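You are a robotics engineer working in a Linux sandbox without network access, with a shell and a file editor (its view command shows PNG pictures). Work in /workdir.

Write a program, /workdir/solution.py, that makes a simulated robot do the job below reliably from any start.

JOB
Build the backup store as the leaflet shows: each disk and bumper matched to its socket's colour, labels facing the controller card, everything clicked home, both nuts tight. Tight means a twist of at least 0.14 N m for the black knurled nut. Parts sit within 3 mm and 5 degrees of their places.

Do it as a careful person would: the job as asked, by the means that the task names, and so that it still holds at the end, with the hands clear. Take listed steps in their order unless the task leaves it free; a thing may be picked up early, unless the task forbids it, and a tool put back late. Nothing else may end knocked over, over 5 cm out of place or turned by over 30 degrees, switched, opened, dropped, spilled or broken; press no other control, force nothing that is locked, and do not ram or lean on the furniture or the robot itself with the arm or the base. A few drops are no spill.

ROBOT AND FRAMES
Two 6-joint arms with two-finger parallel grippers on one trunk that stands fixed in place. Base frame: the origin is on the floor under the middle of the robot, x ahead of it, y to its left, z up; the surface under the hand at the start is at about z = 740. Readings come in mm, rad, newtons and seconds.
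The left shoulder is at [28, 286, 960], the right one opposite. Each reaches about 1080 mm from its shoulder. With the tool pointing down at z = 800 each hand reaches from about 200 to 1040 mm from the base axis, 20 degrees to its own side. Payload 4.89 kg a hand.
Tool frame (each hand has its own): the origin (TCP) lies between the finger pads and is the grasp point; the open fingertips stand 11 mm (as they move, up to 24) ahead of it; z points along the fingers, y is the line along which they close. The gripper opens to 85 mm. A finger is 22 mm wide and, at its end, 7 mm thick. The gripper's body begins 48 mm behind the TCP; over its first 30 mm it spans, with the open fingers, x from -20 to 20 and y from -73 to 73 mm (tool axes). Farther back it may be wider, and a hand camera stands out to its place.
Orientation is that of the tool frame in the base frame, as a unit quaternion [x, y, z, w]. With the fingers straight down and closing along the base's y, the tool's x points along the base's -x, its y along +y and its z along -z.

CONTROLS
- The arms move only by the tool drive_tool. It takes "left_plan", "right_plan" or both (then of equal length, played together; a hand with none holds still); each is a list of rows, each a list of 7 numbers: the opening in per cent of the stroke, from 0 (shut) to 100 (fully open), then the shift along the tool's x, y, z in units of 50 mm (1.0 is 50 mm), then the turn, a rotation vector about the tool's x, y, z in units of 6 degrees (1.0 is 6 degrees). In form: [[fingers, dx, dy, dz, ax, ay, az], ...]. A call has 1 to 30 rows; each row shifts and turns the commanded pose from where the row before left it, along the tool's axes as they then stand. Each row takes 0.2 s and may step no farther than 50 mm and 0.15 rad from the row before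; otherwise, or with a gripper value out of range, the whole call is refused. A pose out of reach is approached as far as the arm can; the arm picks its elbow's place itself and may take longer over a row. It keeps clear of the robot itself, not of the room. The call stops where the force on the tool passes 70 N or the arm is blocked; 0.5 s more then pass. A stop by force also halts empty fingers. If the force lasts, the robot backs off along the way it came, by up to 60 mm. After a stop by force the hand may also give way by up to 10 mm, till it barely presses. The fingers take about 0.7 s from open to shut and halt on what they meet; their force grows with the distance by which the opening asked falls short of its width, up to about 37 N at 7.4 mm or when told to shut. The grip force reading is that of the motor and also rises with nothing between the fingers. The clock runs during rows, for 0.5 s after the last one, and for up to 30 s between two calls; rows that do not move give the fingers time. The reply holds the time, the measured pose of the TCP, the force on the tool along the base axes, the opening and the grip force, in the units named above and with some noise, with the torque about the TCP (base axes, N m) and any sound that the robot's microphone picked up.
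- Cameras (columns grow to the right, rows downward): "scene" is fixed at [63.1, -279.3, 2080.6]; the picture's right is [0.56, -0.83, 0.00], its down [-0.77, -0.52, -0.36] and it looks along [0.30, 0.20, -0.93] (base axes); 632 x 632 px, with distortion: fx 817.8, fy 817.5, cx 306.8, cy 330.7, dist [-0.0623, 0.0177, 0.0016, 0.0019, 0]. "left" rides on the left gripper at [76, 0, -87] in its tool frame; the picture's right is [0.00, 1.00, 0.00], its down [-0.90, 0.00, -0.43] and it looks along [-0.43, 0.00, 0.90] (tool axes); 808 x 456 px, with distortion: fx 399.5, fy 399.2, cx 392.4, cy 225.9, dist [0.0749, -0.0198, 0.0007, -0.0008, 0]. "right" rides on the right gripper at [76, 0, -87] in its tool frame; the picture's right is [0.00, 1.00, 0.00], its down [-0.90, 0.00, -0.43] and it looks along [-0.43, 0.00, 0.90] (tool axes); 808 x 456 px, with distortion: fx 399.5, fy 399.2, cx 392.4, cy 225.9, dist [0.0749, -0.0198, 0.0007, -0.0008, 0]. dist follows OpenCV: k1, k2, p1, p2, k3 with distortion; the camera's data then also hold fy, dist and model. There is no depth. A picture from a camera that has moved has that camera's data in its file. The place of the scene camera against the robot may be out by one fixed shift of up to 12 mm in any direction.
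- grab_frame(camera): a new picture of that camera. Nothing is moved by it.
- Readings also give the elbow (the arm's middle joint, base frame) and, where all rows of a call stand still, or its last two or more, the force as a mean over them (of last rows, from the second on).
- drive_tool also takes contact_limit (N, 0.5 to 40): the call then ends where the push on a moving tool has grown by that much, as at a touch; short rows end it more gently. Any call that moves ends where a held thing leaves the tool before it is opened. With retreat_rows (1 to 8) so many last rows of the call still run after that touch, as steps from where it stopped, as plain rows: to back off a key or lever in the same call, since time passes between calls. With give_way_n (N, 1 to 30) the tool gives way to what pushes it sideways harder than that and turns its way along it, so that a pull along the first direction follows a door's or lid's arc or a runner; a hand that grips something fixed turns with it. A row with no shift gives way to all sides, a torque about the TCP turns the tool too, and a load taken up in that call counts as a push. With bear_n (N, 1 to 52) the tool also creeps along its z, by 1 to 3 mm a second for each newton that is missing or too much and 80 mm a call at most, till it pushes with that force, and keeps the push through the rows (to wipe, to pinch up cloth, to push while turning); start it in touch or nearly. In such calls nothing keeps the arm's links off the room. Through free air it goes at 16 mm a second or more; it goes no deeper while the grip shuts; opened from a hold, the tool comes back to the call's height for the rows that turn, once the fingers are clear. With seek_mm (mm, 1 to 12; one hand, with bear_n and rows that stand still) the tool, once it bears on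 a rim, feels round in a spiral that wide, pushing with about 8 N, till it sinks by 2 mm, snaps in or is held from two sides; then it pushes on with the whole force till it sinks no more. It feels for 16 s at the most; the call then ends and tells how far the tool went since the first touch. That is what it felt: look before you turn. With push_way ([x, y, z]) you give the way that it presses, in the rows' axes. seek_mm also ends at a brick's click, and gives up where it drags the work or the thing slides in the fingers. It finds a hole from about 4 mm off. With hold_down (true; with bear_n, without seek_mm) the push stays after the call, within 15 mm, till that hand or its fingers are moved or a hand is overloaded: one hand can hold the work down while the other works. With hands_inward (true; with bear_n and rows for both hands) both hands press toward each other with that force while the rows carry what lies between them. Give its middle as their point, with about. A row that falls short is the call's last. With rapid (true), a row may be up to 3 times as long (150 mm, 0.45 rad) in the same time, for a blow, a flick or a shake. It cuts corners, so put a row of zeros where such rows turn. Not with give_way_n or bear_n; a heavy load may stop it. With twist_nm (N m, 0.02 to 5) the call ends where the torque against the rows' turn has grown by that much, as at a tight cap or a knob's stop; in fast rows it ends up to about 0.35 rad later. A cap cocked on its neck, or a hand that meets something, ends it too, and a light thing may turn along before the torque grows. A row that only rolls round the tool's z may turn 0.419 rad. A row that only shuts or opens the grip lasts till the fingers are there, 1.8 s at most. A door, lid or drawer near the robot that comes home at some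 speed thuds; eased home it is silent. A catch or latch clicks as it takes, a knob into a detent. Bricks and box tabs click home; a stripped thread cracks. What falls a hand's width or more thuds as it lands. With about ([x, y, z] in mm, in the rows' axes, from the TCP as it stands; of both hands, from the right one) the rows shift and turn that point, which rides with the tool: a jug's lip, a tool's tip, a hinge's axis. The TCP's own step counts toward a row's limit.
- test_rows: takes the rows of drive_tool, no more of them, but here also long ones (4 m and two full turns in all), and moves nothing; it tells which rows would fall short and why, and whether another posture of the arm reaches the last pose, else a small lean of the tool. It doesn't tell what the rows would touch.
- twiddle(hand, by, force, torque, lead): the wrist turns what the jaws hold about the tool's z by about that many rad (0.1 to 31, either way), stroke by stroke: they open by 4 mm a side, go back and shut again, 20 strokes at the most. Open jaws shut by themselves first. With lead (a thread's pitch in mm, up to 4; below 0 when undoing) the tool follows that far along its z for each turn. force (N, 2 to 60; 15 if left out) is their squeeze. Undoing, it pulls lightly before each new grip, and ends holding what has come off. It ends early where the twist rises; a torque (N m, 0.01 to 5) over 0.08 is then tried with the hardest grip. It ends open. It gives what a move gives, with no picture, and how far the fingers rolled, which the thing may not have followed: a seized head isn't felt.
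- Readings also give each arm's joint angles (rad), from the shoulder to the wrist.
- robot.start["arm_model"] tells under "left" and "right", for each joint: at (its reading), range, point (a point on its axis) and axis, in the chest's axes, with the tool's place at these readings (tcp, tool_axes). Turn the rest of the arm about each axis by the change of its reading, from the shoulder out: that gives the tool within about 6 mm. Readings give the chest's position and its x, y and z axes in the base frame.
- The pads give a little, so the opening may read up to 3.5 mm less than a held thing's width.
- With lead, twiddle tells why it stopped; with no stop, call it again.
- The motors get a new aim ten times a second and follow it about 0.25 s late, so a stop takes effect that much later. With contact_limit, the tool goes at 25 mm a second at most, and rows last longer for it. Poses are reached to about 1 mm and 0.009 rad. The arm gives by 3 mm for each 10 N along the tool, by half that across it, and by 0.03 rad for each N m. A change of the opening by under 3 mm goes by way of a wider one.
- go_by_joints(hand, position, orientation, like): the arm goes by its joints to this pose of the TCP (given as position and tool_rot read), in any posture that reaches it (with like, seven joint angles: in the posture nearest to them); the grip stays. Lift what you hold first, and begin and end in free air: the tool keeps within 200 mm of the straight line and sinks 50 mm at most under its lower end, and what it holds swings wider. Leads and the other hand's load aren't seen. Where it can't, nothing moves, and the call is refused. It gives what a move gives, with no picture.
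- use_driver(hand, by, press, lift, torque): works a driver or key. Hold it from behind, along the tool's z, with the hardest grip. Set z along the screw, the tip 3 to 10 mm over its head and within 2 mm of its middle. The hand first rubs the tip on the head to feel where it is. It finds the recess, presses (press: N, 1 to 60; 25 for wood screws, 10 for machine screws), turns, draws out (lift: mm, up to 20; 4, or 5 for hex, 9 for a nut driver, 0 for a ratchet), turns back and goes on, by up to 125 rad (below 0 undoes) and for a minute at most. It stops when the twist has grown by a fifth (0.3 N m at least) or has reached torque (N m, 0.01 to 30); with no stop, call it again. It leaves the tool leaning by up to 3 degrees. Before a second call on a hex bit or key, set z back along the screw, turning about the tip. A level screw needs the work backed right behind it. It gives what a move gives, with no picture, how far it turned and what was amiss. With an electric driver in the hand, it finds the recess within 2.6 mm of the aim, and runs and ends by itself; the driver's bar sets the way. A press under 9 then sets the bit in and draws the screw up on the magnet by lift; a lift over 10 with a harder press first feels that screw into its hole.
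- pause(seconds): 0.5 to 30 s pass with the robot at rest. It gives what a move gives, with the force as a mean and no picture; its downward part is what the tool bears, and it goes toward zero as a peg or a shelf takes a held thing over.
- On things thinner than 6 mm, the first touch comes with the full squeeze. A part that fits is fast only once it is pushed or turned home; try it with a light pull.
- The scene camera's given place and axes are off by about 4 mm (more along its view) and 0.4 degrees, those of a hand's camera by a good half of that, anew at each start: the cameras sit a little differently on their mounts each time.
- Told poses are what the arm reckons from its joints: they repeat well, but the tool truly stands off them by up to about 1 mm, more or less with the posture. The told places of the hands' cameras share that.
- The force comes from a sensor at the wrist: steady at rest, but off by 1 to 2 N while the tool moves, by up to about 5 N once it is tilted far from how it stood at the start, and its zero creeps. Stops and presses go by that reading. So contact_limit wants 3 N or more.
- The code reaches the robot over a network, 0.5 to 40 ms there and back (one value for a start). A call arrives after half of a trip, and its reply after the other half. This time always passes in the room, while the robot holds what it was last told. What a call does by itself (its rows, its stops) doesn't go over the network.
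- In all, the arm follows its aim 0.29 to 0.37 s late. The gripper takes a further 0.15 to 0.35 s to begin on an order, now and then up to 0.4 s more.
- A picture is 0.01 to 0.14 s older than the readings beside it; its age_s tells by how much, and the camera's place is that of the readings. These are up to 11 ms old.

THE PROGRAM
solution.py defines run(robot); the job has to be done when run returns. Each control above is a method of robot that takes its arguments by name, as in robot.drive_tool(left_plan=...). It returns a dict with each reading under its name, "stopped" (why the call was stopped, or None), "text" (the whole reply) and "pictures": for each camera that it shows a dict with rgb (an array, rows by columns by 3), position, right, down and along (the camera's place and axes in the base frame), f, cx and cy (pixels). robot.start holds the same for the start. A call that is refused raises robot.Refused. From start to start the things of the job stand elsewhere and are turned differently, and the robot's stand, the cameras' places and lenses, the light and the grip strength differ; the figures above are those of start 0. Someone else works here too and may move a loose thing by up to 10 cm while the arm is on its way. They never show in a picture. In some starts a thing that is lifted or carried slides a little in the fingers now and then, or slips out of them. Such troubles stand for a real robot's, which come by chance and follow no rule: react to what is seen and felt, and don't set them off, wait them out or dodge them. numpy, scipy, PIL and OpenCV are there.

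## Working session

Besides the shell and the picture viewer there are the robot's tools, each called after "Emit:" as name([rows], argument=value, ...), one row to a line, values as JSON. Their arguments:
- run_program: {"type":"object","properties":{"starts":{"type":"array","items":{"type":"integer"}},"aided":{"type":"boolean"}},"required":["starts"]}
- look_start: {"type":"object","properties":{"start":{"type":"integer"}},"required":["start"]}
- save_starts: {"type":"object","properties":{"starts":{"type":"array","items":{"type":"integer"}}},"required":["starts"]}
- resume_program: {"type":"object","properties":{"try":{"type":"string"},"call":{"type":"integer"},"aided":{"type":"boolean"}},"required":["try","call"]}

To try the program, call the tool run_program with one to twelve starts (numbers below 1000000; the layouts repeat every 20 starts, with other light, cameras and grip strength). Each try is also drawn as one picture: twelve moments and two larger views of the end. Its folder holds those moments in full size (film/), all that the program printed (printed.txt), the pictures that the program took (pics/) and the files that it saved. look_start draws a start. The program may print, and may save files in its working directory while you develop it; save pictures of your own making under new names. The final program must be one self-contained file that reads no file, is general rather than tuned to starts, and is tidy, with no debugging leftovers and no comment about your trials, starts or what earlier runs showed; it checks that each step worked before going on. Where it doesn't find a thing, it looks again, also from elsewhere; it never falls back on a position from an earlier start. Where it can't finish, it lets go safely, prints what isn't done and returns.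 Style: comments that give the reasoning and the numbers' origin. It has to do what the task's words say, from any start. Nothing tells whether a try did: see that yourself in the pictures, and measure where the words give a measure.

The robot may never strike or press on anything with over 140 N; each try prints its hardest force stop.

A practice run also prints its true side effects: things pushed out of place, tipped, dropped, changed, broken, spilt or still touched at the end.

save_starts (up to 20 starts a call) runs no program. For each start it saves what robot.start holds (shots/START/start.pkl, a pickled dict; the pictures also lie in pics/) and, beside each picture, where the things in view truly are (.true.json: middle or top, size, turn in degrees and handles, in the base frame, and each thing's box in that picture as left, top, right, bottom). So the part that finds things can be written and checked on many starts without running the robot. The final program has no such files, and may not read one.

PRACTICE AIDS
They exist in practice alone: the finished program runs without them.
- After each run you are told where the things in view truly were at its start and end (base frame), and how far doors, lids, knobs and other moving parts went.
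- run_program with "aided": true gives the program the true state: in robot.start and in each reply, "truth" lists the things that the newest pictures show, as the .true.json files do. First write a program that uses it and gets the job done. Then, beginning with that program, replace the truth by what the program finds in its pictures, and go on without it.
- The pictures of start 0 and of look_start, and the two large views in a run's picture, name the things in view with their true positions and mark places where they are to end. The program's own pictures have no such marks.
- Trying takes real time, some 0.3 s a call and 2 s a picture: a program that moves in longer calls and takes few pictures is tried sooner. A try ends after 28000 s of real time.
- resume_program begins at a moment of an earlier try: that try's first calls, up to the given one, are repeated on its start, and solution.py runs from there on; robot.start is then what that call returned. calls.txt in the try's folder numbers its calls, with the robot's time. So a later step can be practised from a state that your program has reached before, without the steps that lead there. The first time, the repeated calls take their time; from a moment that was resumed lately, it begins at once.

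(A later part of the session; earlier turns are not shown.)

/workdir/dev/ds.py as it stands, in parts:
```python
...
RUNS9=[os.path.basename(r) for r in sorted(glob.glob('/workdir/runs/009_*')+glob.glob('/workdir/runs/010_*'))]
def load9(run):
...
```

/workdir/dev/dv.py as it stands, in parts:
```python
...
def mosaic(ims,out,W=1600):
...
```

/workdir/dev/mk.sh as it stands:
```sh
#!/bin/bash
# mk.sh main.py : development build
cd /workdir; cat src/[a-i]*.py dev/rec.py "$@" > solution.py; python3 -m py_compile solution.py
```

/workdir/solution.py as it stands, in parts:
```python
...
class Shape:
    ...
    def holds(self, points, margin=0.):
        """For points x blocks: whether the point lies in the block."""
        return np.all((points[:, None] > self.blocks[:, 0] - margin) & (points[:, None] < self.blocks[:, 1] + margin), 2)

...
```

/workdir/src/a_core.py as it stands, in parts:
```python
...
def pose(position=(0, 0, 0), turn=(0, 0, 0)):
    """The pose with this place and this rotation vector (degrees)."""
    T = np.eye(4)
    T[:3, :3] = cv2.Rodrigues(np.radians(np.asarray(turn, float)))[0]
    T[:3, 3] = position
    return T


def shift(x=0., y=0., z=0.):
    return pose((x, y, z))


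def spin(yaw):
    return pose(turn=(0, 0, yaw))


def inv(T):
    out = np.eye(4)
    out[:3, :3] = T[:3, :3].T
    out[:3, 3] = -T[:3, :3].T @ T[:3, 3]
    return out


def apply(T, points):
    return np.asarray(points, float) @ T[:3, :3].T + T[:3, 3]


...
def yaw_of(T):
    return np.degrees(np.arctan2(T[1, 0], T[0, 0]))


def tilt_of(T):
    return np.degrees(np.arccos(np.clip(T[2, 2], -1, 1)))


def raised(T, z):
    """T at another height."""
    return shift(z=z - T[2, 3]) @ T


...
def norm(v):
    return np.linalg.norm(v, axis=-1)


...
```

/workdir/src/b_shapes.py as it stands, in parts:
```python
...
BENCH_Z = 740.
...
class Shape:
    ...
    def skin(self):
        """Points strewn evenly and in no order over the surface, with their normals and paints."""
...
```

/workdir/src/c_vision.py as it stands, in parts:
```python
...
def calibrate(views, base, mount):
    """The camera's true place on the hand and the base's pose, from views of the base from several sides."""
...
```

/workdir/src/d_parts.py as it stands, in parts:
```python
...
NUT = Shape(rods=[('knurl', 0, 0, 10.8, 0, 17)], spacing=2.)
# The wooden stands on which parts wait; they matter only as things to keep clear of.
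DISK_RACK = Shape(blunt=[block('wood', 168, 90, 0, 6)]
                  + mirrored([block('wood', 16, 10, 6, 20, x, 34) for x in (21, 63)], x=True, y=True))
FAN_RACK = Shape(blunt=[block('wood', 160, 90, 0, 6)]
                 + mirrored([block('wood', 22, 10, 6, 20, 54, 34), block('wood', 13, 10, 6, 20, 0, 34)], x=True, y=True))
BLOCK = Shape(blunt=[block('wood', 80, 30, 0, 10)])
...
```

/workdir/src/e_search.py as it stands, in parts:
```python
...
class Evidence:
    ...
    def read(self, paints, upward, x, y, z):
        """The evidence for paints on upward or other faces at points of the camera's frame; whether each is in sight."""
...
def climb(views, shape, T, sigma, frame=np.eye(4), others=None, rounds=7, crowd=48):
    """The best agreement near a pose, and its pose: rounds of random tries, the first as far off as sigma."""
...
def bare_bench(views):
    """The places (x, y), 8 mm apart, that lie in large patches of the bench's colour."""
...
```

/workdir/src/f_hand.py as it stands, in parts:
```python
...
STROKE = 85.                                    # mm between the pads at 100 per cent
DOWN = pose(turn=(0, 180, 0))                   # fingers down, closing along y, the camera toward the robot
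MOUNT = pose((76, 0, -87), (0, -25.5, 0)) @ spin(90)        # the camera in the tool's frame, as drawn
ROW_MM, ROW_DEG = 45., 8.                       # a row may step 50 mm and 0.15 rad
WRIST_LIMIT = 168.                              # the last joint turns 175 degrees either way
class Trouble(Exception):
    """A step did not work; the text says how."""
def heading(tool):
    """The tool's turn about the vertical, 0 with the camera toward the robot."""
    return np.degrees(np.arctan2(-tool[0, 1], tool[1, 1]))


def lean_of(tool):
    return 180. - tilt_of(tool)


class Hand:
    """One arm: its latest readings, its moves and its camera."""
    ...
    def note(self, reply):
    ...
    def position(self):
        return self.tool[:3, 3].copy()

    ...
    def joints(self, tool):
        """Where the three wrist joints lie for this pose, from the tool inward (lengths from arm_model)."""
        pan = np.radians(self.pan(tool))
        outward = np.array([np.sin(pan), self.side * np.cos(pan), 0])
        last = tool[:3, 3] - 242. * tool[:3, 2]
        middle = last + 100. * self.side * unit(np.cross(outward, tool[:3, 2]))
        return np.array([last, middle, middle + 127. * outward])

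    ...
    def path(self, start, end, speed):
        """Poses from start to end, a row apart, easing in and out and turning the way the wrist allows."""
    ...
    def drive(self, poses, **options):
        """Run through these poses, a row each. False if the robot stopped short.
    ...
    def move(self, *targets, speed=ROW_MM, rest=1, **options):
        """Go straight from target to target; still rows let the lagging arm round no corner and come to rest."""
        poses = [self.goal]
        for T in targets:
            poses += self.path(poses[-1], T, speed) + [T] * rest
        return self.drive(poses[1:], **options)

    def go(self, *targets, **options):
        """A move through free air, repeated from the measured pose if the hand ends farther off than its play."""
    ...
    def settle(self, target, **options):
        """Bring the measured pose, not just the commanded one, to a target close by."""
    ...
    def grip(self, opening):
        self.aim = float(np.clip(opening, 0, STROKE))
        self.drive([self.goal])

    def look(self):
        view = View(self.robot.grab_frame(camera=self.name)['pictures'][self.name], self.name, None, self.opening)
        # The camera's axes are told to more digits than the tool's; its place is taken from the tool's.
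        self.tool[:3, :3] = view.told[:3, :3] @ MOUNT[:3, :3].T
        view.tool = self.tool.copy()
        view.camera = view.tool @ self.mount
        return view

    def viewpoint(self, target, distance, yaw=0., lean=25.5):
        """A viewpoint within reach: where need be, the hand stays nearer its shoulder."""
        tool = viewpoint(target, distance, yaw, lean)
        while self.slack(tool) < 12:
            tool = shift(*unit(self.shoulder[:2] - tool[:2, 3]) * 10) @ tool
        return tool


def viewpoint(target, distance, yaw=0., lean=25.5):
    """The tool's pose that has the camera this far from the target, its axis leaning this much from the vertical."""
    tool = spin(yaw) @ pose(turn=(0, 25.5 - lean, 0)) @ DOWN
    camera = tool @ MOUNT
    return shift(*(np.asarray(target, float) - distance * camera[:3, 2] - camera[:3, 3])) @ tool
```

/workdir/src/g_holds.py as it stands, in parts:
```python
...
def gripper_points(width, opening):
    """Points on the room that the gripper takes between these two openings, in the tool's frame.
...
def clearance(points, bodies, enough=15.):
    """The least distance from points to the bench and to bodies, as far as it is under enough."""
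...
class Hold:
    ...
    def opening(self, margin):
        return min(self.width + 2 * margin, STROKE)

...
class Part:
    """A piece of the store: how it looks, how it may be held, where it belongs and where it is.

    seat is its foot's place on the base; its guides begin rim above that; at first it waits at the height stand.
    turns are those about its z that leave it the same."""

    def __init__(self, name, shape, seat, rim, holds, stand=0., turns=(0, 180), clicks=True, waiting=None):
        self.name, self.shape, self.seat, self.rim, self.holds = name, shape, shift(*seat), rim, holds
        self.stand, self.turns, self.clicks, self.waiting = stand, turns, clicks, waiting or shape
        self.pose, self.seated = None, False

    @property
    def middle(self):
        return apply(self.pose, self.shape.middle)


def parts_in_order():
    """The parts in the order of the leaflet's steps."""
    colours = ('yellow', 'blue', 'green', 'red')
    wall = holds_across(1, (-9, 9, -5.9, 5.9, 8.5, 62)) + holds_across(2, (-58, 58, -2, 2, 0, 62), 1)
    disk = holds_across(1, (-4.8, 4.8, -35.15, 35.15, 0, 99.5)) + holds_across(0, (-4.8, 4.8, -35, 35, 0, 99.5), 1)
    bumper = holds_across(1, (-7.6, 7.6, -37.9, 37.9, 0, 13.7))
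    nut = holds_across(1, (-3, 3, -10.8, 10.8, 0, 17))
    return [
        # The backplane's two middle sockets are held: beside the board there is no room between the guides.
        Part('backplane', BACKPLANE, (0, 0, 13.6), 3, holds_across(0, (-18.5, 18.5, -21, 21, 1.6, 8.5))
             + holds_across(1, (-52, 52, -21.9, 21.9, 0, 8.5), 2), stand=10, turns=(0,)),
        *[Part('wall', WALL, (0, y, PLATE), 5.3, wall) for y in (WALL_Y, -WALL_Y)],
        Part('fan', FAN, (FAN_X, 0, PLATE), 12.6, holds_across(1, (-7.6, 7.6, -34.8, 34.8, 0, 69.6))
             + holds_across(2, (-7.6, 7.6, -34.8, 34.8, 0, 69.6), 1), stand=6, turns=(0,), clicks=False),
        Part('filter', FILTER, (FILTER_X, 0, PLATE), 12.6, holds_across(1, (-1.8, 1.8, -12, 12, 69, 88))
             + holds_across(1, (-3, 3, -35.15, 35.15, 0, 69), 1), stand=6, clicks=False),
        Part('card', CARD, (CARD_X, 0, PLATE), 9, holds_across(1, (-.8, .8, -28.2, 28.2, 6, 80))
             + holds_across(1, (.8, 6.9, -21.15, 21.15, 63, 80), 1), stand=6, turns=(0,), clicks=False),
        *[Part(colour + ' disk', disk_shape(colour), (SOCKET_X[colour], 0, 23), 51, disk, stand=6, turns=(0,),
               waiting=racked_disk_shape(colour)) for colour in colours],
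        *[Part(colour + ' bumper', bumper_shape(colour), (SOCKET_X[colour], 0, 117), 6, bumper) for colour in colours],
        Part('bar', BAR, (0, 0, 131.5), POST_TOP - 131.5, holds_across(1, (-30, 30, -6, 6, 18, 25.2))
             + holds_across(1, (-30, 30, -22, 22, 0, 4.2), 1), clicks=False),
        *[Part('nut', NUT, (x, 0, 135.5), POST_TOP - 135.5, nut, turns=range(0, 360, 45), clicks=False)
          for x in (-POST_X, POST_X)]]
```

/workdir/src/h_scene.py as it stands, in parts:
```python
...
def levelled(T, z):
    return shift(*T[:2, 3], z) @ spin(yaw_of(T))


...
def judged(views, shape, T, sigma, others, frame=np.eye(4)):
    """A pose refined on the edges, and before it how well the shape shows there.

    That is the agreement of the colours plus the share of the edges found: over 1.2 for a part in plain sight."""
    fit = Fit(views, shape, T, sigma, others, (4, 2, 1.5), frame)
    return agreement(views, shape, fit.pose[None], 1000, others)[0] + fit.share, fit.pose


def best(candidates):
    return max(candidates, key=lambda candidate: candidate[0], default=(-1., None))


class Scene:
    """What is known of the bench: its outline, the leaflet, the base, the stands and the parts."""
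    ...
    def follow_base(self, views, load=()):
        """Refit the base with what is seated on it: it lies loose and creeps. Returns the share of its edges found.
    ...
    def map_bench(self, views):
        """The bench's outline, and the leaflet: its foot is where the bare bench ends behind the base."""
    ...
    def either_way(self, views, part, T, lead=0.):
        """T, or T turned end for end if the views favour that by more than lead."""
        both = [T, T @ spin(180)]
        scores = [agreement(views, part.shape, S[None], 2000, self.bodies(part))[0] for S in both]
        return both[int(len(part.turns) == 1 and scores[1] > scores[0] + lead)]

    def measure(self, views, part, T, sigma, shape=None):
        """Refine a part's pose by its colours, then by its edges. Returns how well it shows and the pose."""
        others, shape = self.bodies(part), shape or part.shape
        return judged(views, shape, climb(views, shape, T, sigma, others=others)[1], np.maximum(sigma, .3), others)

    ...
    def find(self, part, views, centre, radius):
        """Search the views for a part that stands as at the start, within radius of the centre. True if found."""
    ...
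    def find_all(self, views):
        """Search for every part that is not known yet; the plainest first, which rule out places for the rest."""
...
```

```bash
cd /workdir; cat > src/i_arms.py <<'E'


# ------------------------------------------------------------------ moving among the things

LEAN_LIMIT = 62.            # two such leans turn a part by over a right angle, and the wrist stays off its singular pose
APPROACH = 40.              # the open hand comes and goes this far along its fingers: more than the deepest hold


@dataclasses.dataclass
class Plan:
    """How a part gets from pick, its present pose, to put, a pose in the base's frame.

    margin is the fingers' room on each side as they come; held is the part's pose in the tool's frame."""
    part: Part
    hand: Hand
    hold: Hold
    pick: np.ndarray
    put: np.ndarray
    seats: bool
    margin: float
    held: np.ndarray

    @property
    def holding(self):
        """Whether the fingers stand at the part's width; they may read up to 3.5 mm less."""
        return -3.5 < self.hand.opening - self.hold.width < 2 and self.hand.aim < self.hold.width


def room(hand, tool, points, bodies):
    """The least gap, up to 15 mm, from other things to points that ride with the tool or to the wrist's housings."""
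    return min(clearance(apply(tool, points), bodies), clearance(hand.joints(tool), bodies, 80) - 65)


def strain(hand, tool):
    """How poorly a pose suits a hand: inf where it leans too far or is out of reach."""
    lean = lean_of(tool)
    if lean > LEAN_LIMIT:
        return np.inf
    slack, wrist = min(hand.slack(tool), hand.slack(shift(z=90) @ tool)), abs(hand.wrist(tool))
    if slack < 4 or wrist > WRIST_LIMIT:
        return np.inf
    across = max(0., -hand.side * tool[1, 3])           # how far it works on the other hand's side
    return (lean / 35) ** 2 + max(0., 1 - slack / 70) + .2 * (wrist / WRIST_LIMIT) ** 4 + across / 600


class Arms:
    """Both arms, moved with the scene in mind. One works while the other stands aside."""

    def __init__(self, robot, scene):
        self.scene = scene
        self.hands = [Hand(robot, 'left'), Hand(robot, 'right')]

    def obstacles(self, without=None):
        return self.scene.bodies(without) + self.scene.leaflet

    def nearest(self, place):
        return min(self.hands, key=lambda hand: norm(hand.shoulder - place))

    def park(self, hand):
        aside = shift(400, hand.side * 480, 1130) @ DOWN
        if norm(hand.position - aside[:3, 3]) > 20:
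            self.travel(hand, aside)

    def use(self, hand):
        self.park(self.hands[hand is self.hands[0]])

    def crossing(self, hand, target, plan):
        """The lowest way across to a target that passes all known things by 12 mm: its two ends."""
        if self.scene.outline is None:
            return [raised(T, max(T[2, 3], 1100)) for T in (hand.goal, target)]        # over the leaflet's top
        points, sag, lowest = gripper_points(hand.opening // 1, max(hand.aim, hand.opening) // 1), [], BENCH_Z + 120
        if plan:
            load = apply(plan.held, np.r_[plan.part.shape.corners, plan.part.shape.skin[0][:300]])
            sag, lowest = [shift(z=-25)], BENCH_Z                       # the load may slide down in the fingers
        bodies = self.obstacles(plan and plan.part)
        for z in np.arange(max(lowest, min(hand.goal[2, 3], target[2, 3])), 1150, 15):
            ends = [raised(T, max(T[2, 3], z)) for T in (hand.goal, target)]
            if all(room(hand, T, points, bodies) > 12 and all(clearance(apply(S @ T, load), bodies) > 8 for S in sag)
                   for T in ends[:1] + hand.path(*ends, 20)):
                return ends
        return [raised(T, max(T[2, 3], 1050)) for T in (hand.goal, target)]

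    def travel(self, hand, target, plan=None):
        """Go up, across and down to a target; with a plan, carrying its part."""
        stops = [hand.goal, *self.crossing(hand, target, plan), target]
        stops = [T for before, T in zip(stops, stops[1:]) if not np.allclose(before, T)] or [target]
        if not hand.go(*stops, speed=25. if plan else ROW_MM) or plan and not plan.holding:
            raise Trouble('the way was cut short: %s' % hand.stopped)

    def look_at(self, hand, target, distance, yaw=0., lean=25.5):
        """A view of a place from at least this distance, farther where the hand would be in something's way."""
        self.use(hand)
        for distance in np.arange(distance, distance + 200, 20):
            tool = hand.viewpoint(target, distance, yaw, lean)
            if self.scene.outline is None or room(hand, tool, gripper_points(0, STROKE), self.obstacles()) > 14:
                break
        self.travel(hand, tool)
        hand.move(hand.goal)                # a picture is older than the pose told with it, so the hand must be still
        return hand.look()

    def fits(self, part, hand, hold, T, margin, bodies):
        """Whether the open fingers can come to and leave a part at the pose T, and can lift or lower it."""
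        tool, points = T @ hold.tool, hold.points(margin)
        return (all(room(hand, tool @ shift(z=-back), points, bodies + [(part.shape, T)]) > .7
                    for back in np.linspace(0, APPROACH, 4))
                and all(room(hand, shift(z=up) @ tool, points, bodies) > .7 for up in (15, 30, 60)))

    def plan(self, part, start, puts, seats, hands, bodies):
        """The least strained plan that takes a part from start to one of puts without touching the bodies, or None."""
        picks, options = [start @ spin(turn) for turn in part.turns if turn < 180], []
        places = [self.scene.base @ put for put in puts]
        for hand, (k, hold) in itertools.product(hands, enumerate(part.holds)):
            if seats and part.shape is NUT and lean_of(hold.tool) > 1:
                continue                    # the wrist has to turn about the nut's axis
            before = [strain(hand, T @ hold.tool) for T in picks]
            after = [strain(hand, T @ hold.tool) for T in places] if min(before) < np.inf else []
            for (i, first), (j, second) in itertools.product(enumerate(before), enumerate(after)):
                if first + second < np.inf:
                    turn = abs(hand.wrist(picks[i] @ hold.tool) - hand.wrist(places[j] @ hold.tool))
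                    options.append((hold.cost + first + second + turn / 500, hand, k, i, j))

        @functools.cache
        def fits(hand, k, number, margin):
            return self.fits(part, hand, part.holds[k], (picks + places)[number], margin, bodies)

        for _, hand, k, i, j in sorted(options, key=lambda option: option[0]):
            if fits(hand, k, i, 4) and fits(hand, k, len(picks) + j, 3.5):
                return Plan(part, hand, part.holds[k], picks[i], puts[j], seats, 7 if fits(hand, k, i, 7) else 4,
                            inv(part.holds[k].tool))
        return None

    def choose(self, part, first=None):
        """A plan that seats the part. The hand named first is kept if it will do."""
        seats = [part.seat @ spin(turn) for turn in part.turns]
        for hands in [[first]] * bool(first) + [self.hands]:
            plan = self.plan(part, part.pose, seats, True, hands, self.obstacles(part))
            if plan:
                return plan
        raise Trouble('there is no way to take hold of it')
E
cat > src/j_job.py <<'E'


# ------------------------------------------------------------------ the job

TIGHT = .2                  # N m: the 0.14 that is asked for, and room for the wrist sensor's error


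class Job:
    def __init__(self, robot):
        self.robot, self.scene = robot, Scene()
        self.arms = Arms(robot, self.scene)

    # ---- finding things

    def find_base(self):
        """Look down on the bench from more and more places till the base shows."""
        views = []
        for hand, sights in zip(self.arms.hands * 2, (((540, 110), (620, -60)), ((480, -150), (700, -100)),
                                                      ((400, 0), (760, 200)), ((420, -300), (800, 0)))):
            views += [self.arms.look_at(hand, (x, y, BENCH_Z), 540, 0, 14) for x, y in sights]
            if self.scene.find_base(views):
                return
        raise Trouble('the base is not to be seen')

    def sweep(self, hand):
        """Views of the base from three sides, then of the hand's own half of the bench."""
        side, middle = hand.side, self.scene.base[:3, 3]
        sights = (((0, 0), 300, -70, 25), ((0, -60), 300, 0, 15), ((0, 0), 300, 70, 25), ((0, 170), 380, 0, 20),
                  ((20, 330), 460, 0, 15), ((-20, 220), 430, -90, 30))
        return [self.arms.look_at(hand, middle + (x, side * y, 5), distance, side * yaw, lean)
                for (x, y), distance, yaw, lean in sights]

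    def survey(self):
        """Find the base, learn from it how each camera really sits on its hand, and find the parts."""
        self.find_base()
        views = []
        for hand in self.arms.hands:
            some = self.sweep(hand)
            # From afar the base looks the same end for end; its guides tell which way round it lies.
            fits = [calibrate(some[:4], self.scene.base @ spin(turn), MOUNT) for turn in (0, 180)]
            self.scene.base, hand.mount, share = max(fits, key=lambda fit: fit[2])
            if share < .6:
                raise Trouble('the base does not show clearly to the %s camera' % hand.name)
            for view in some:
                view.camera = view.tool @ hand.mount
            views += some
        self.scene.map_bench(views)
        self.scene.find_all(views)

    def search_for(self, part):
        """Look for a part around where it last was, then all over the bench."""
        if part.last is not None:
            hand, place = self.arms.nearest(part.last), np.r_[part.last[:2], BENCH_Z]
            views = [self.arms.look_at(hand, place, 380, hand.side * yaw) for yaw in (-70, 0, 70)]
            if self.scene.find(part, views, place, 260):
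                return
        views = [view for hand in self.arms.hands for view in self.sweep(hand)]
        if not self.scene.find(part, views, self.scene.base[:3, 3], 620):
            raise Trouble('it is not to be seen')

    def inspect(self, plan):
        """Measure a part from close by: across the way that it will be held, then along it."""
        part, hand = plan.part, plan.hand
        top = np.r_[part.middle[:2], apply(part.pose, part.shape.corners)[:, 2].max() - 10]
        along = heading(plan.pick @ plan.hold.tool)
        across = min((along - 90, along + 90), key=lambda yaw: abs(hand.wrist(hand.viewpoint(top, 200, yaw))))
        hand.aim = STROKE
        views = [self.arms.look_at(hand, top, distance, yaw) for distance, yaw in ((215, across), (190, along))]
        flat = tilt_of(part.pose) < 4 and part.stand != RACK_FLOOR         # in a rack a part may lean
        shows, T = self.scene.measure(views, part, part.pose, (2, 2, .3, .3, .3, 2) if flat else (2, 2, .5, 1, 1, 2))
        if shows < .7:
            part.lose()
            raise Trouble('it is no longer where it was')
        part.pose = self.scene.either_way(views, part, levelled(T, T[2, 3]) if flat else T, .05)

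    # ---- handling

    def take(self, plan):
        """Close the fingers on the part and lift it off what it stands on."""
        part, hand, tool = plan.part, plan.hand, plan.pick @ plan.hold.tool
        self.arms.use(hand)
        hand.aim = plan.hold.opening(plan.margin)
        self.arms.travel(hand, tool @ shift(z=-APPROACH))
        if not (hand.move(tool, contact_limit=5) and hand.settle(tool, contact_limit=5)):
            hand.move(hand.goal @ shift(z=-APPROACH))
            raise Trouble('the fingers met something on their way to it')
        # It may have been moved since the last look, and closing on a corner would knock it over.
        view = hand.look()
        judged([view], part.shape, plan.pick, (.5, .5, .5, .3, .3, .3), self.scene.bodies(part))
        hand.grip(plan.hold.width - 12)                 # the squeeze is full from 7.4 mm short of the width
        if not plan.holding:
            self.let_go(plan, plan.margin)
            raise Trouble('the fingers did not close on it')
        part.lose()
        hand.move(shift(z=25) @ hand.goal, contact_limit=12)

    def let_go(self, plan, margin=3.5):
        hand = plan.hand
        hand.grip(max(plan.hold.opening(margin), hand.opening))
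        hand.move(hand.goal @ shift(z=-APPROACH), contact_limit=10)

    def watch_hold(self, plan, view):
        """Correct where the part is taken to lie in the fingers. It mostly stays put; else it slides down, or swings.

        A freer fit always matches a little better, so each has to win by a lead."""
        shape, others, T = plan.part.shape, self.scene.bodies(plan.part), view.tool @ plan.held

        def tried(guess, sigma, lead):
            shows, found = judged([view], shape, guess, sigma, others, view.tool)
            return shows - lead, found, lead

        tries = [tried(T, (.5, .3, .5, .3, .5, .3), 0)]
        tries += [tried(shift(z=-slide) @ T, (.5, .3, 1.2, .3, .5, .3), .1) for slide in np.arange(3, 28, 3)]
        swung = climb([view], shape, best(tries)[1], (3, 0, 3, 0, 8, 0), view.tool, others)[1]
        _, found, lead = best(tries + [tried(swung, (2, .3, 2, .3, 2, .3), .25)])
        return inv(view.tool) @ found, lead > 0

    def over(self, plan, height):
        """The tool's pose that has the part this high over where it is to go."""
        return shift(z=height) @ self.scene.base @ plan.put @ inv(plan.held)

    def gap(self, plan):
        return plan.hand.tool[2, 3] - self.over(plan, 0)[2, 3]

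    def line_up(self, plan):
        """Bring the part just over its guides, with it and the base measured in the same pictures."""
        part, hand = plan.part, plan.hand
        self.arms.travel(hand, self.over(plan, part.rim + 30), plan)
        trusted = plan.held
        for height in (part.rim + 30, part.rim + 4):
            if hand.move(self.over(plan, height), contact_limit=5):
                hand.settle(self.over(plan, height), contact_limit=5)
            if not plan.holding:
                raise Trouble('it slipped out of the fingers')
            view, plan.held = hand.look(), trusted
            plan.held, moved = self.watch_hold(plan, view)
            trusted = plan.held if moved else trusted
            self.scene.follow_base([view], [(part.shape, view.tool @ plan.held)])
        hand.settle(self.over(plan, part.rim + 3), contact_limit=5)

    def push(self, plan, seek):
        """Lower the part into its guides, feeling round for them if it meets their rim. True when it is home."""
        part, hand = plan.part, plan.hand
        idle, hand.clicked = hand.force[2], False

        def home():
            return hand.clicked if part.clicks else self.gap(plan) < part.thread + 1.8

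        hand.move(shift(z=-self.gap(plan) - 3) @ hand.goal, contact_limit=5)
        if plan.holding and not home():
            hand.drive([hand.goal] * 3, bear_n=12, seek_mm=seek, push_way=(-hand.goal[2, :3]).tolist())
            hand.goal = hand.tool.copy()
        # The arm gives 3 mm for each 10 N; from 29 N on the part would slide in the fingers.
        for _ in range(5):
            if home() or not plan.holding or hand.force[2] - idle > 18:
                break
            hand.drive([shift(z=-2) @ hand.goal] * 2)
        hand.drive([raised(hand.goal, hand.position[2] - 1)] * 2)
        return home()

    def tighten(self, plan):
        """Run a nut down its M5 thread (0.8 mm a turn) till the wrist feels the twist. It ends with the jaws open."""
        hand = plan.hand
        for _ in range(7):
            hand.note(self.robot.twiddle(hand=hand.name, by=31, force=15, torque=TIGHT, lead=.8))
            hand.goal, hand.aim = hand.tool.copy(), hand.opening
            if hand.stopped:
                return 'rose to the torque' in hand.stopped
        return False

    def confirm(self, plan):
        """Look at a part that has been let go in its seat, and at the base, which may have crept under the push."""
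        part, hand, scene = plan.part, plan.hand, self.scene
        part.pose = scene.base @ plan.put
        hand.aim = STROKE
        view = self.arms.look_at(hand, part.middle, 200 + part.shape.middle[2], heading(hand.goal))
        scene.follow_base([view])
        seat = scene.base @ plan.put
        there, _ = judged([view], part.shape, seat, (.5, .5, .5, .5, .5, .5), scene.bodies(part))
        shows, T = scene.measure([view], part, seat, (2, 2, 3, 4, 4, 2))
        part.seated = True

    def seat(self, plan):
        part = plan.part
        for seek in (2, 3, 4):
            self.line_up(plan)
            if self.push(plan, seek):
                break
            if not plan.holding:
                raise Trouble('it slipped out of the fingers')
            plan.hand.move(raised(plan.hand.goal, self.over(plan, part.rim + 5)[2, 3]), contact_limit=15)
        else:
            raise Trouble('it does not go home')
        if part.thread and not self.tighten(plan):
            self.let_go(plan)
            raise Trouble('it does not come tight')
        self.let_go(plan)
        self.confirm(plan)

    def set_down(self, plan, T):
        """Put the held part down at a pose, lowering it till it bears."""
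        hand = plan.hand
        self.arms.travel(hand, shift(z=30) @ T @ inv(plan.held), plan)
        plan.held = self.watch_hold(plan, hand.look())[0]
        hand.settle(shift(z=30) @ T @ inv(plan.held), contact_limit=5)
        hand.move(shift(z=-34) @ hand.goal, contact_limit=4)
        self.let_go(plan, plan.margin)
        plan.part.pose = T

    def attempt(self, part):
        """One try at a part."""
        if part.pose is None:
            self.search_for(part)
        plan = self.arms.choose(part)
        self.inspect(plan)
        plan = self.arms.choose(part, plan.hand)
        self.take(plan)
        try:
            self.seat(plan)
        except Trouble:
            part.last = plan.hand.position
            if plan.holding:
                self.set_down(plan, plan.pick)
            raise

    def build(self):
        """Seat the parts in order; each rests on those before it, so the first that fails ends the job."""
        self.survey()
        for part in self.scene.parts:
            for _ in range(5):
                try:
                    self.attempt(part)
                except Trouble as trouble:
                    print('%s: %s' % (part.name, trouble))
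                if part.seated:
                    break
            else:
                return

    def finish(self):
        """Take the hands away and tell how far the job has come."""
        for hand in self.arms.hands:
            self.arms.park(hand)
        left = [part.name for part in self.scene.parts if not part.seated]
        print('Not done: ' + ', '.join(left) if left else 'The store is built.')


def run(robot):
    job = Job(robot)
    try:
        job.build()
    except (Trouble, robot.Refused) as trouble:
        print('Stopped: %s' % trouble)
    job.finish()
E
python3 - <<'E'
def sub(f,a,b):
    s=open(f).read(); assert a in s,(f,a); open(f,'w').write(s.replace(a,b))
sub('src/g_holds.py','''    turns are those about its z that leave it the same."""

    def __init__(self, name, shape, seat, rim, holds, stand=0., turns=(0, 180), clicks=True, waiting=None):
        self.name, self.shape, self.seat, self.rim, self.holds = name, shape, shift(*seat), rim, holds
        self.stand, self.turns, self.clicks, self.waiting = stand, turns, clicks, waiting or shape
        self.pose, self.seated = None, False

    @property
    def middle(self):
        return apply(self.pose, self.shape.middle)
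''','''    turns are those about its z that leave it the same; the last stretch of its way, thread, is not pushed but screwed."""

    def __init__(self, name, shape, seat, rim, holds, stand=0., turns=(0, 180), clicks=True, waiting=None, thread=0.):
        self.name, self.shape, self.seat, self.rim, self.holds = name, shape, shift(*seat), rim, holds
        self.stand, self.turns, self.clicks, self.waiting, self.thread = stand, turns, clicks, waiting or shape, thread
        self.pose, self.last, self.seated = None, None, False

    @property
    def middle(self):
        return apply(self.pose, self.shape.middle)

    def lose(self):
        self.pose, self.last = None, self.middle
''')
sub('src/g_holds.py','stand=6','stand=RACK_FLOOR')
sub('src/g_holds.py',"turns=range(0, 360, 45), clicks=False)","turns=range(0, 360, 45), clicks=False,\n               thread=4.5)")
sub('src/d_parts.py',"DISK_RACK = ","RACK_FLOOR = 6.\nDISK_RACK = ")
E
sed -i 's/\[a-i\]/[a-j]/' dev/mk.sh dev/dv.py
cat > dev/p1.py <<'E'
exec(open('/workdir/dev/ds.py').read())
import time
class FakeRobot:
    def __init__(s,i): s.start=pickle.load(open(f'/workdir/shots/{i}/start.pkl','rb'))
for run in RUNS9[int(sys.argv[1])::2]:
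    vs,things,tr=load9(run); sc=Scene(); vs=[v for v in vs if 'card' not in v.name and 'over' not in v.name]
    base,_,ps=pickle.load(open(f'runs/{run}/scene.pk','rb')); sc.base=base; sc.map_bench(vs)
    for p,(n,T) in zip(sc.parts,ps): p.pose=T
    for kind,stand in dict(disk=DISK_RACK, filter=FAN_RACK, backplane=BLOCK).items():
        some=[p for p in sc.parts if p.name.endswith(kind)]
        sc.stands.append((stand, shift(*np.mean([p.pose[:2,3] for p in some],0), BENCH_Z) @ spin(yaw_of(some[0].pose))))
    A=Arms(FakeRobot(int(run[9:])),sc); L=sc.leaflet[0][1]; out=[]; t0=time.time()
    for p in sc.parts:
        try:
            pl=A.choose(p); t=pl.pick@pl.hold.tool
            out.append('%s:%s w%.0f c%.1f l%.0f h%.0f>%.0f m%d'%(p.name[:2]+p.name[-1],pl.hand.name[0],pl.hold.width,pl.hold.cost,lean_of(t),heading(t),heading(sc.base@pl.put@pl.hold.tool),pl.margin))
        except Trouble: out.append(p.name+' NONE')
        p.seated=True
    print(run,'leaflet %.0f %.0f'%(L[0,3]-base[0,3],yaw_of(L)),'%.0fs'%(time.time()-t0),' | '.join(out))
E
export OMP_NUM_THREADS=1; python3 dev/p1.py 0 > /tmp/a.txt 2>&1 & python3 dev/p1.py 1 2>&1 | tail -20; wait; tail /tmp/a.txt
```

```text
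009_start12 leaflet 196 0 7s bae:l w37 c1.5 l0 h-6>5 m7 | wal:l w12 c0.0 l0 h-65>-85 m7 | wal:l w12 c0.2 l0 h-95>-85 m7 | fan:r w70 c0.0 l0 h90>95 m7 | fir:r w24 c0.5 l0 h90>95 m7 | cad:r w56 c0.0 l2 h90>95 m7 | yek:l w70 c0.0 l1 h-94>-85 m7 | blk:l w70 c0.0 l2 h-95>-85 m7 | grk:l w70 c0.0 l1 h-94>-85 m7 | rek:l w70 c0.0 l1 h-94>-85 m7 | yer:r w76 c0.9 l5 h2>95 m7 | blr:r w76 c0.9 l4 h-1>95 m7 | grr:l w76 c0.9 l2 h36>95 m7 | rer:r w76 c0.9 l3 h-41>95 m7 | bar:l w12 c0.5 l1 h-94>-85 m7 | nut:r w22 c0.7 l1 h41>50 m7 | nut:r w22 c0.7 l0 h45>50 m7
010_start15 leaflet 210 -7 7s bae:r w37 c1.5 l0 h17>-3 m7 | wal:r w12 c0.0 l0 h78>87 m7 | wal:l w12 c0.0 l2 h-97>-93 m7 | fan:r w70 c0.0 l0 h88>87 m7 | fir:r w24 c0.5 l0 h87>87 m7 | cad:r w56 c0.0 l1 h87>87 m7 | yek:l w70 c0.0 l1 h-90>-93 m7 | blk:l w70 c0.0 l1 h-89>-93 m7 | grk:r w70 c0.0 l0 h90>87 m7 | rek:l w70 c0.0 l2 h-90>-93 m7 | yer:r w76 c0.9 l1 h71>87 m7 | blr:r w76 c0.9 l1 h81>87 m7 | grr:r w76 c0.9 l2 h117>87 m7 | rer:r w76 c0.9 l1 h-71>-93 m7 | bar:r w12 c0.5 l1 h89>87 m7 | nut:r w22 c0.7 l1 h-35>-3 m7 | nut:r w22 c0.7 l1 h-11>-3 m7
010_start17 leaflet 267 -9 8s bae:l w37 c1.5 l0 h6>-4 m7 | wal:l w12 c0.0 l1 h67>86 m7 | wal:l w12 c0.2 l1 h-77>-94 m7 | fan:l w70 c0.0 l0 h-93>-94 m7 | fir:l w24 c0.5 l0 h-93>-94 m7 | cad:r w56 c0.0 l2 h88>86 m7 | yek:l w70 c0.0 l1 h-94>-94 m7 | blk:l w70 c0.0 l1 h-94>-94 m7 | grk:l w70 c0.0 l1 h-93>-94 m7 | rek:l w70 c0.0 l1 h87>86 m7 | yer:r w76 c0.9 l10 h58>86 m7 | blr:r w76 c0.9 l1 h58>86 m7 | grr:l w76 c0.9 l3 h22>86 m7 | rer:l w76 c0.9 l0 h-110>-94 m7 | bar:l w12 c0.5 l1 h-97>-94 m7 | nut:l w22 c0.7 l1 h3>41 m7 | nut:r w22 c0.7 l0 h15>41 m7
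010_start5 leaflet 205 -7 7s bae:l w37 c1.5 l0 h8>6 m7 | wal:l w12 c0.0 l0 h-76>-84 m7 | wal:l w12 c0.0 l0 h-85>-84 m7 | fan:r w70 c0.0 l1 h88>96 m7 | fir:r w24 c0.5 l0 h89>96 m7 | cad:r w56 c0.0 l1 h89>96 m7 | yek:l w70 c0.0 l1 h-84>-84 m7 | blk:l w70 c0.0 l1 h-85>-84 m7 | grk:l w70 c0.0 l2 h-84>-84 m7 | rek:l w70 c0.0 l1 h-85>-84 m7 | yer:r w76 c0.9 l0 h87>96 m7 | blr:r w76 c0.9 l1 h97>96 m7 | grr:r w76 c1.1 l4 h4>96 m7 | rer:r w76 c0.9 l0 h71>96 m7 | bar:l w12 c0.5 l1 h-83>-84 m7 | nut:l w22 c0.7 l1 h-22>6 m7 | nut:r w22 c0.7 l1 h-14>6 m7
009_start0 leaflet 219 0 6s bae:r w37 c1.5 l0 h3>1 m7 | wal:l w12 c0.0 l1 h-104>-89 m7 | wal:l w12 c0.0 l0 h-71>-89 m7 | fan:r w70 c0.0 l0 h90>91 m7 | fir:r w24 c0.5 l0 h90>91 m7 | cad:r w56 c0.0 l1 h90>91 m7 | yek:l w70 c0.0 l0 h-88>-89 m7 | blk:l w70 c0.0 l1 h-88>-89 m7 | grk:l w70 c0.0 l0 h-88>-89 m7 | rek:l w70 c0.0 l1 h-88>-89 m7 | yer:r w76 c1.1 l1 h53>91 m7 | blr:r w76 c0.9 l4 h19>91 m7 | grr:r w76 c0.9 l0 h91>91 m7 | rer:r w76 c0.9 l1 h82>91 m7 | bar:l w12 c0.5 l1 h-94>-89 m7 | nut:r w22 c0.7 l0 h12>46 m7 | nut:r w22 c0.7 l1 h129>136 m7
010_start13 leaflet 223 0 7s bae:r w37 c1.5 l0 h177>-1 m7 | wal:l w12 c0.0 l1 h-101>-91 m7 | wal:l w12 c0.0 l0 h-75>-91 m7 | fan:r w70 c0.0 l0 h-86>89 m7 | fir:r w24 c0.5 l0 h94>89 m7 | cad:r w56 c0.0 l2 h-86>89 m7 | yek:l w70 c0.0 l0 h85>-91 m7 | blk:l w70 c0.0 l0 h85>-91 m7 | grk:l w70 c0.0 l0 h85>-91 m7 | rek:l w70 c0.0 l1 h85>-91 m7 | yer:r w76 c0.9 l3 h-76>89 m7 | blr:r w76 c0.9 l2 h90>89 m7 | grr:r w76 c0.9 l3 h2>89 m7 | rer:r w76 c0.9 l2 h2>89 m7 | bar:r w12 c0.5 l1 h85>89 m7 | nut:r w22 c0.7 l1 h-15>-1 m7 | nut:r w22 c0.7 l3 h0>44 m7
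010_start16 leaflet 326 -45 6s bae:l w37 c1.5 l0 h1>-2 m7 | wal:l w12 c0.0 l0 h-111>-92 m7 | wal:l w12 c0.2 l0 h-87>-92 m7 | fan:r w70 c0.0 l0 h91>88 m7 | fir:r w24 c0.5 l0 h91>88 m7 | cad:r w56 c0.0 l1 h91>88 m7 | yek:l w70 c0.0 l1 h-83>-92 m7 | blk:l w70 c0.0 l1 h-83>-92 m7 | grk:l w70 c0.0 l1 h-83>-92 m7 | rek:l w70 c0.0 l0 h-83>-92 m7 | yer:r w76 c0.9 l2 h-50>88 m7 | blr:r w76 c0.9 l0 h97>88 m7 | grr:r w76 c0.9 l1 h42>88 m7 | red bumper NONE | bar:l w12 c0.5 l1 h-86>-92 m7 | nut:l w22 c0.7 l1 h-10>-2 m7 | nut:r w22 c0.7 l1 h-17>-2 m7
010_start19 leaflet 203 -2 7s bae:r w37 c1.5 l0 h3>-7 m7 | wal:l w12 c0.0 l0 h-98>-97 m7 | wal:l w12 c0.0 l0 h-92>-97 m7 | fan:r w70 c0.0 l0 h88>83 m7 | fir:r w24 c0.5 l0 h88>83 m7 | cad:r w56 c0.0 l2 h88>83 m7 | yek:r w70 c0.0 l1 h86>83 m7 | blk:l w70 c0.0 l0 h-94>-97 m7 | grk:r w70 c0.0 l1 h86>83 m7 | rek:l w70 c0.0 l0 h-94>-97 m7 | yer:r w76 c0.9 l1 h66>83 m7 | blr:r w76 c0.9 l0 h103>83 m7 | grr:r w76 c0.9 l0 h88>83 m7 | rer:r w76 c1.1 l3 h29>83 m7 | bar:r w12 c0.5 l1 h87>83 m7 | nut:r w22 c0.7 l1 h-17>38 m7 | nut:r w22 c0.7 l2 h60>38 m7
```

```bash
cd /workdir; cat > dev/p2.py <<'E'
exec(open('/workdir/dev/ds.py').read())
ims=[]
for run in RUNS9:
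    vs,things,tr=load9(run); sc=Scene(); vs=[v for v in vs if 'card' not in v.name and 'over' not in v.name]
    sc.base=pickle.load(open(f'runs/{run}/scene.pk','rb'))[0]; sc.map_bench(vs); b=bare_bench(vs)
    im=np.zeros((163,225,3),'u1'); im[(b[:,0]/8).astype(int),((b[:,1]+900)/8).astype(int)]=(200,130,60); L=sc.leaflet[0][1]
    q=lambda p:(int((p[1]+900)/8),int(p[0]/8))
    cv2.line(im,q(apply(L,(0,-330,0))),q(apply(L,(0,330,0))),(0,0,255)); cv2.circle(im,q(sc.base[:3,3]),2,(0,255,0))
    ims.append(cv2.resize(im[::-1,::-1],(400,290),interpolation=0)); print(run,'%.0f %.0f'%(L[0,3]-sc.base[0,3],yaw_of(L)))
mosaic(ims,'v/a.png')
E
python3 dev/p2.py
```

```text
009_start0 219 0
009_start12 196 0
010_start13 223 0
010_start15 210 -7
010_start16 326 -45
010_start17 267 -9
010_start19 203 -2
010_start5 205 -7
```

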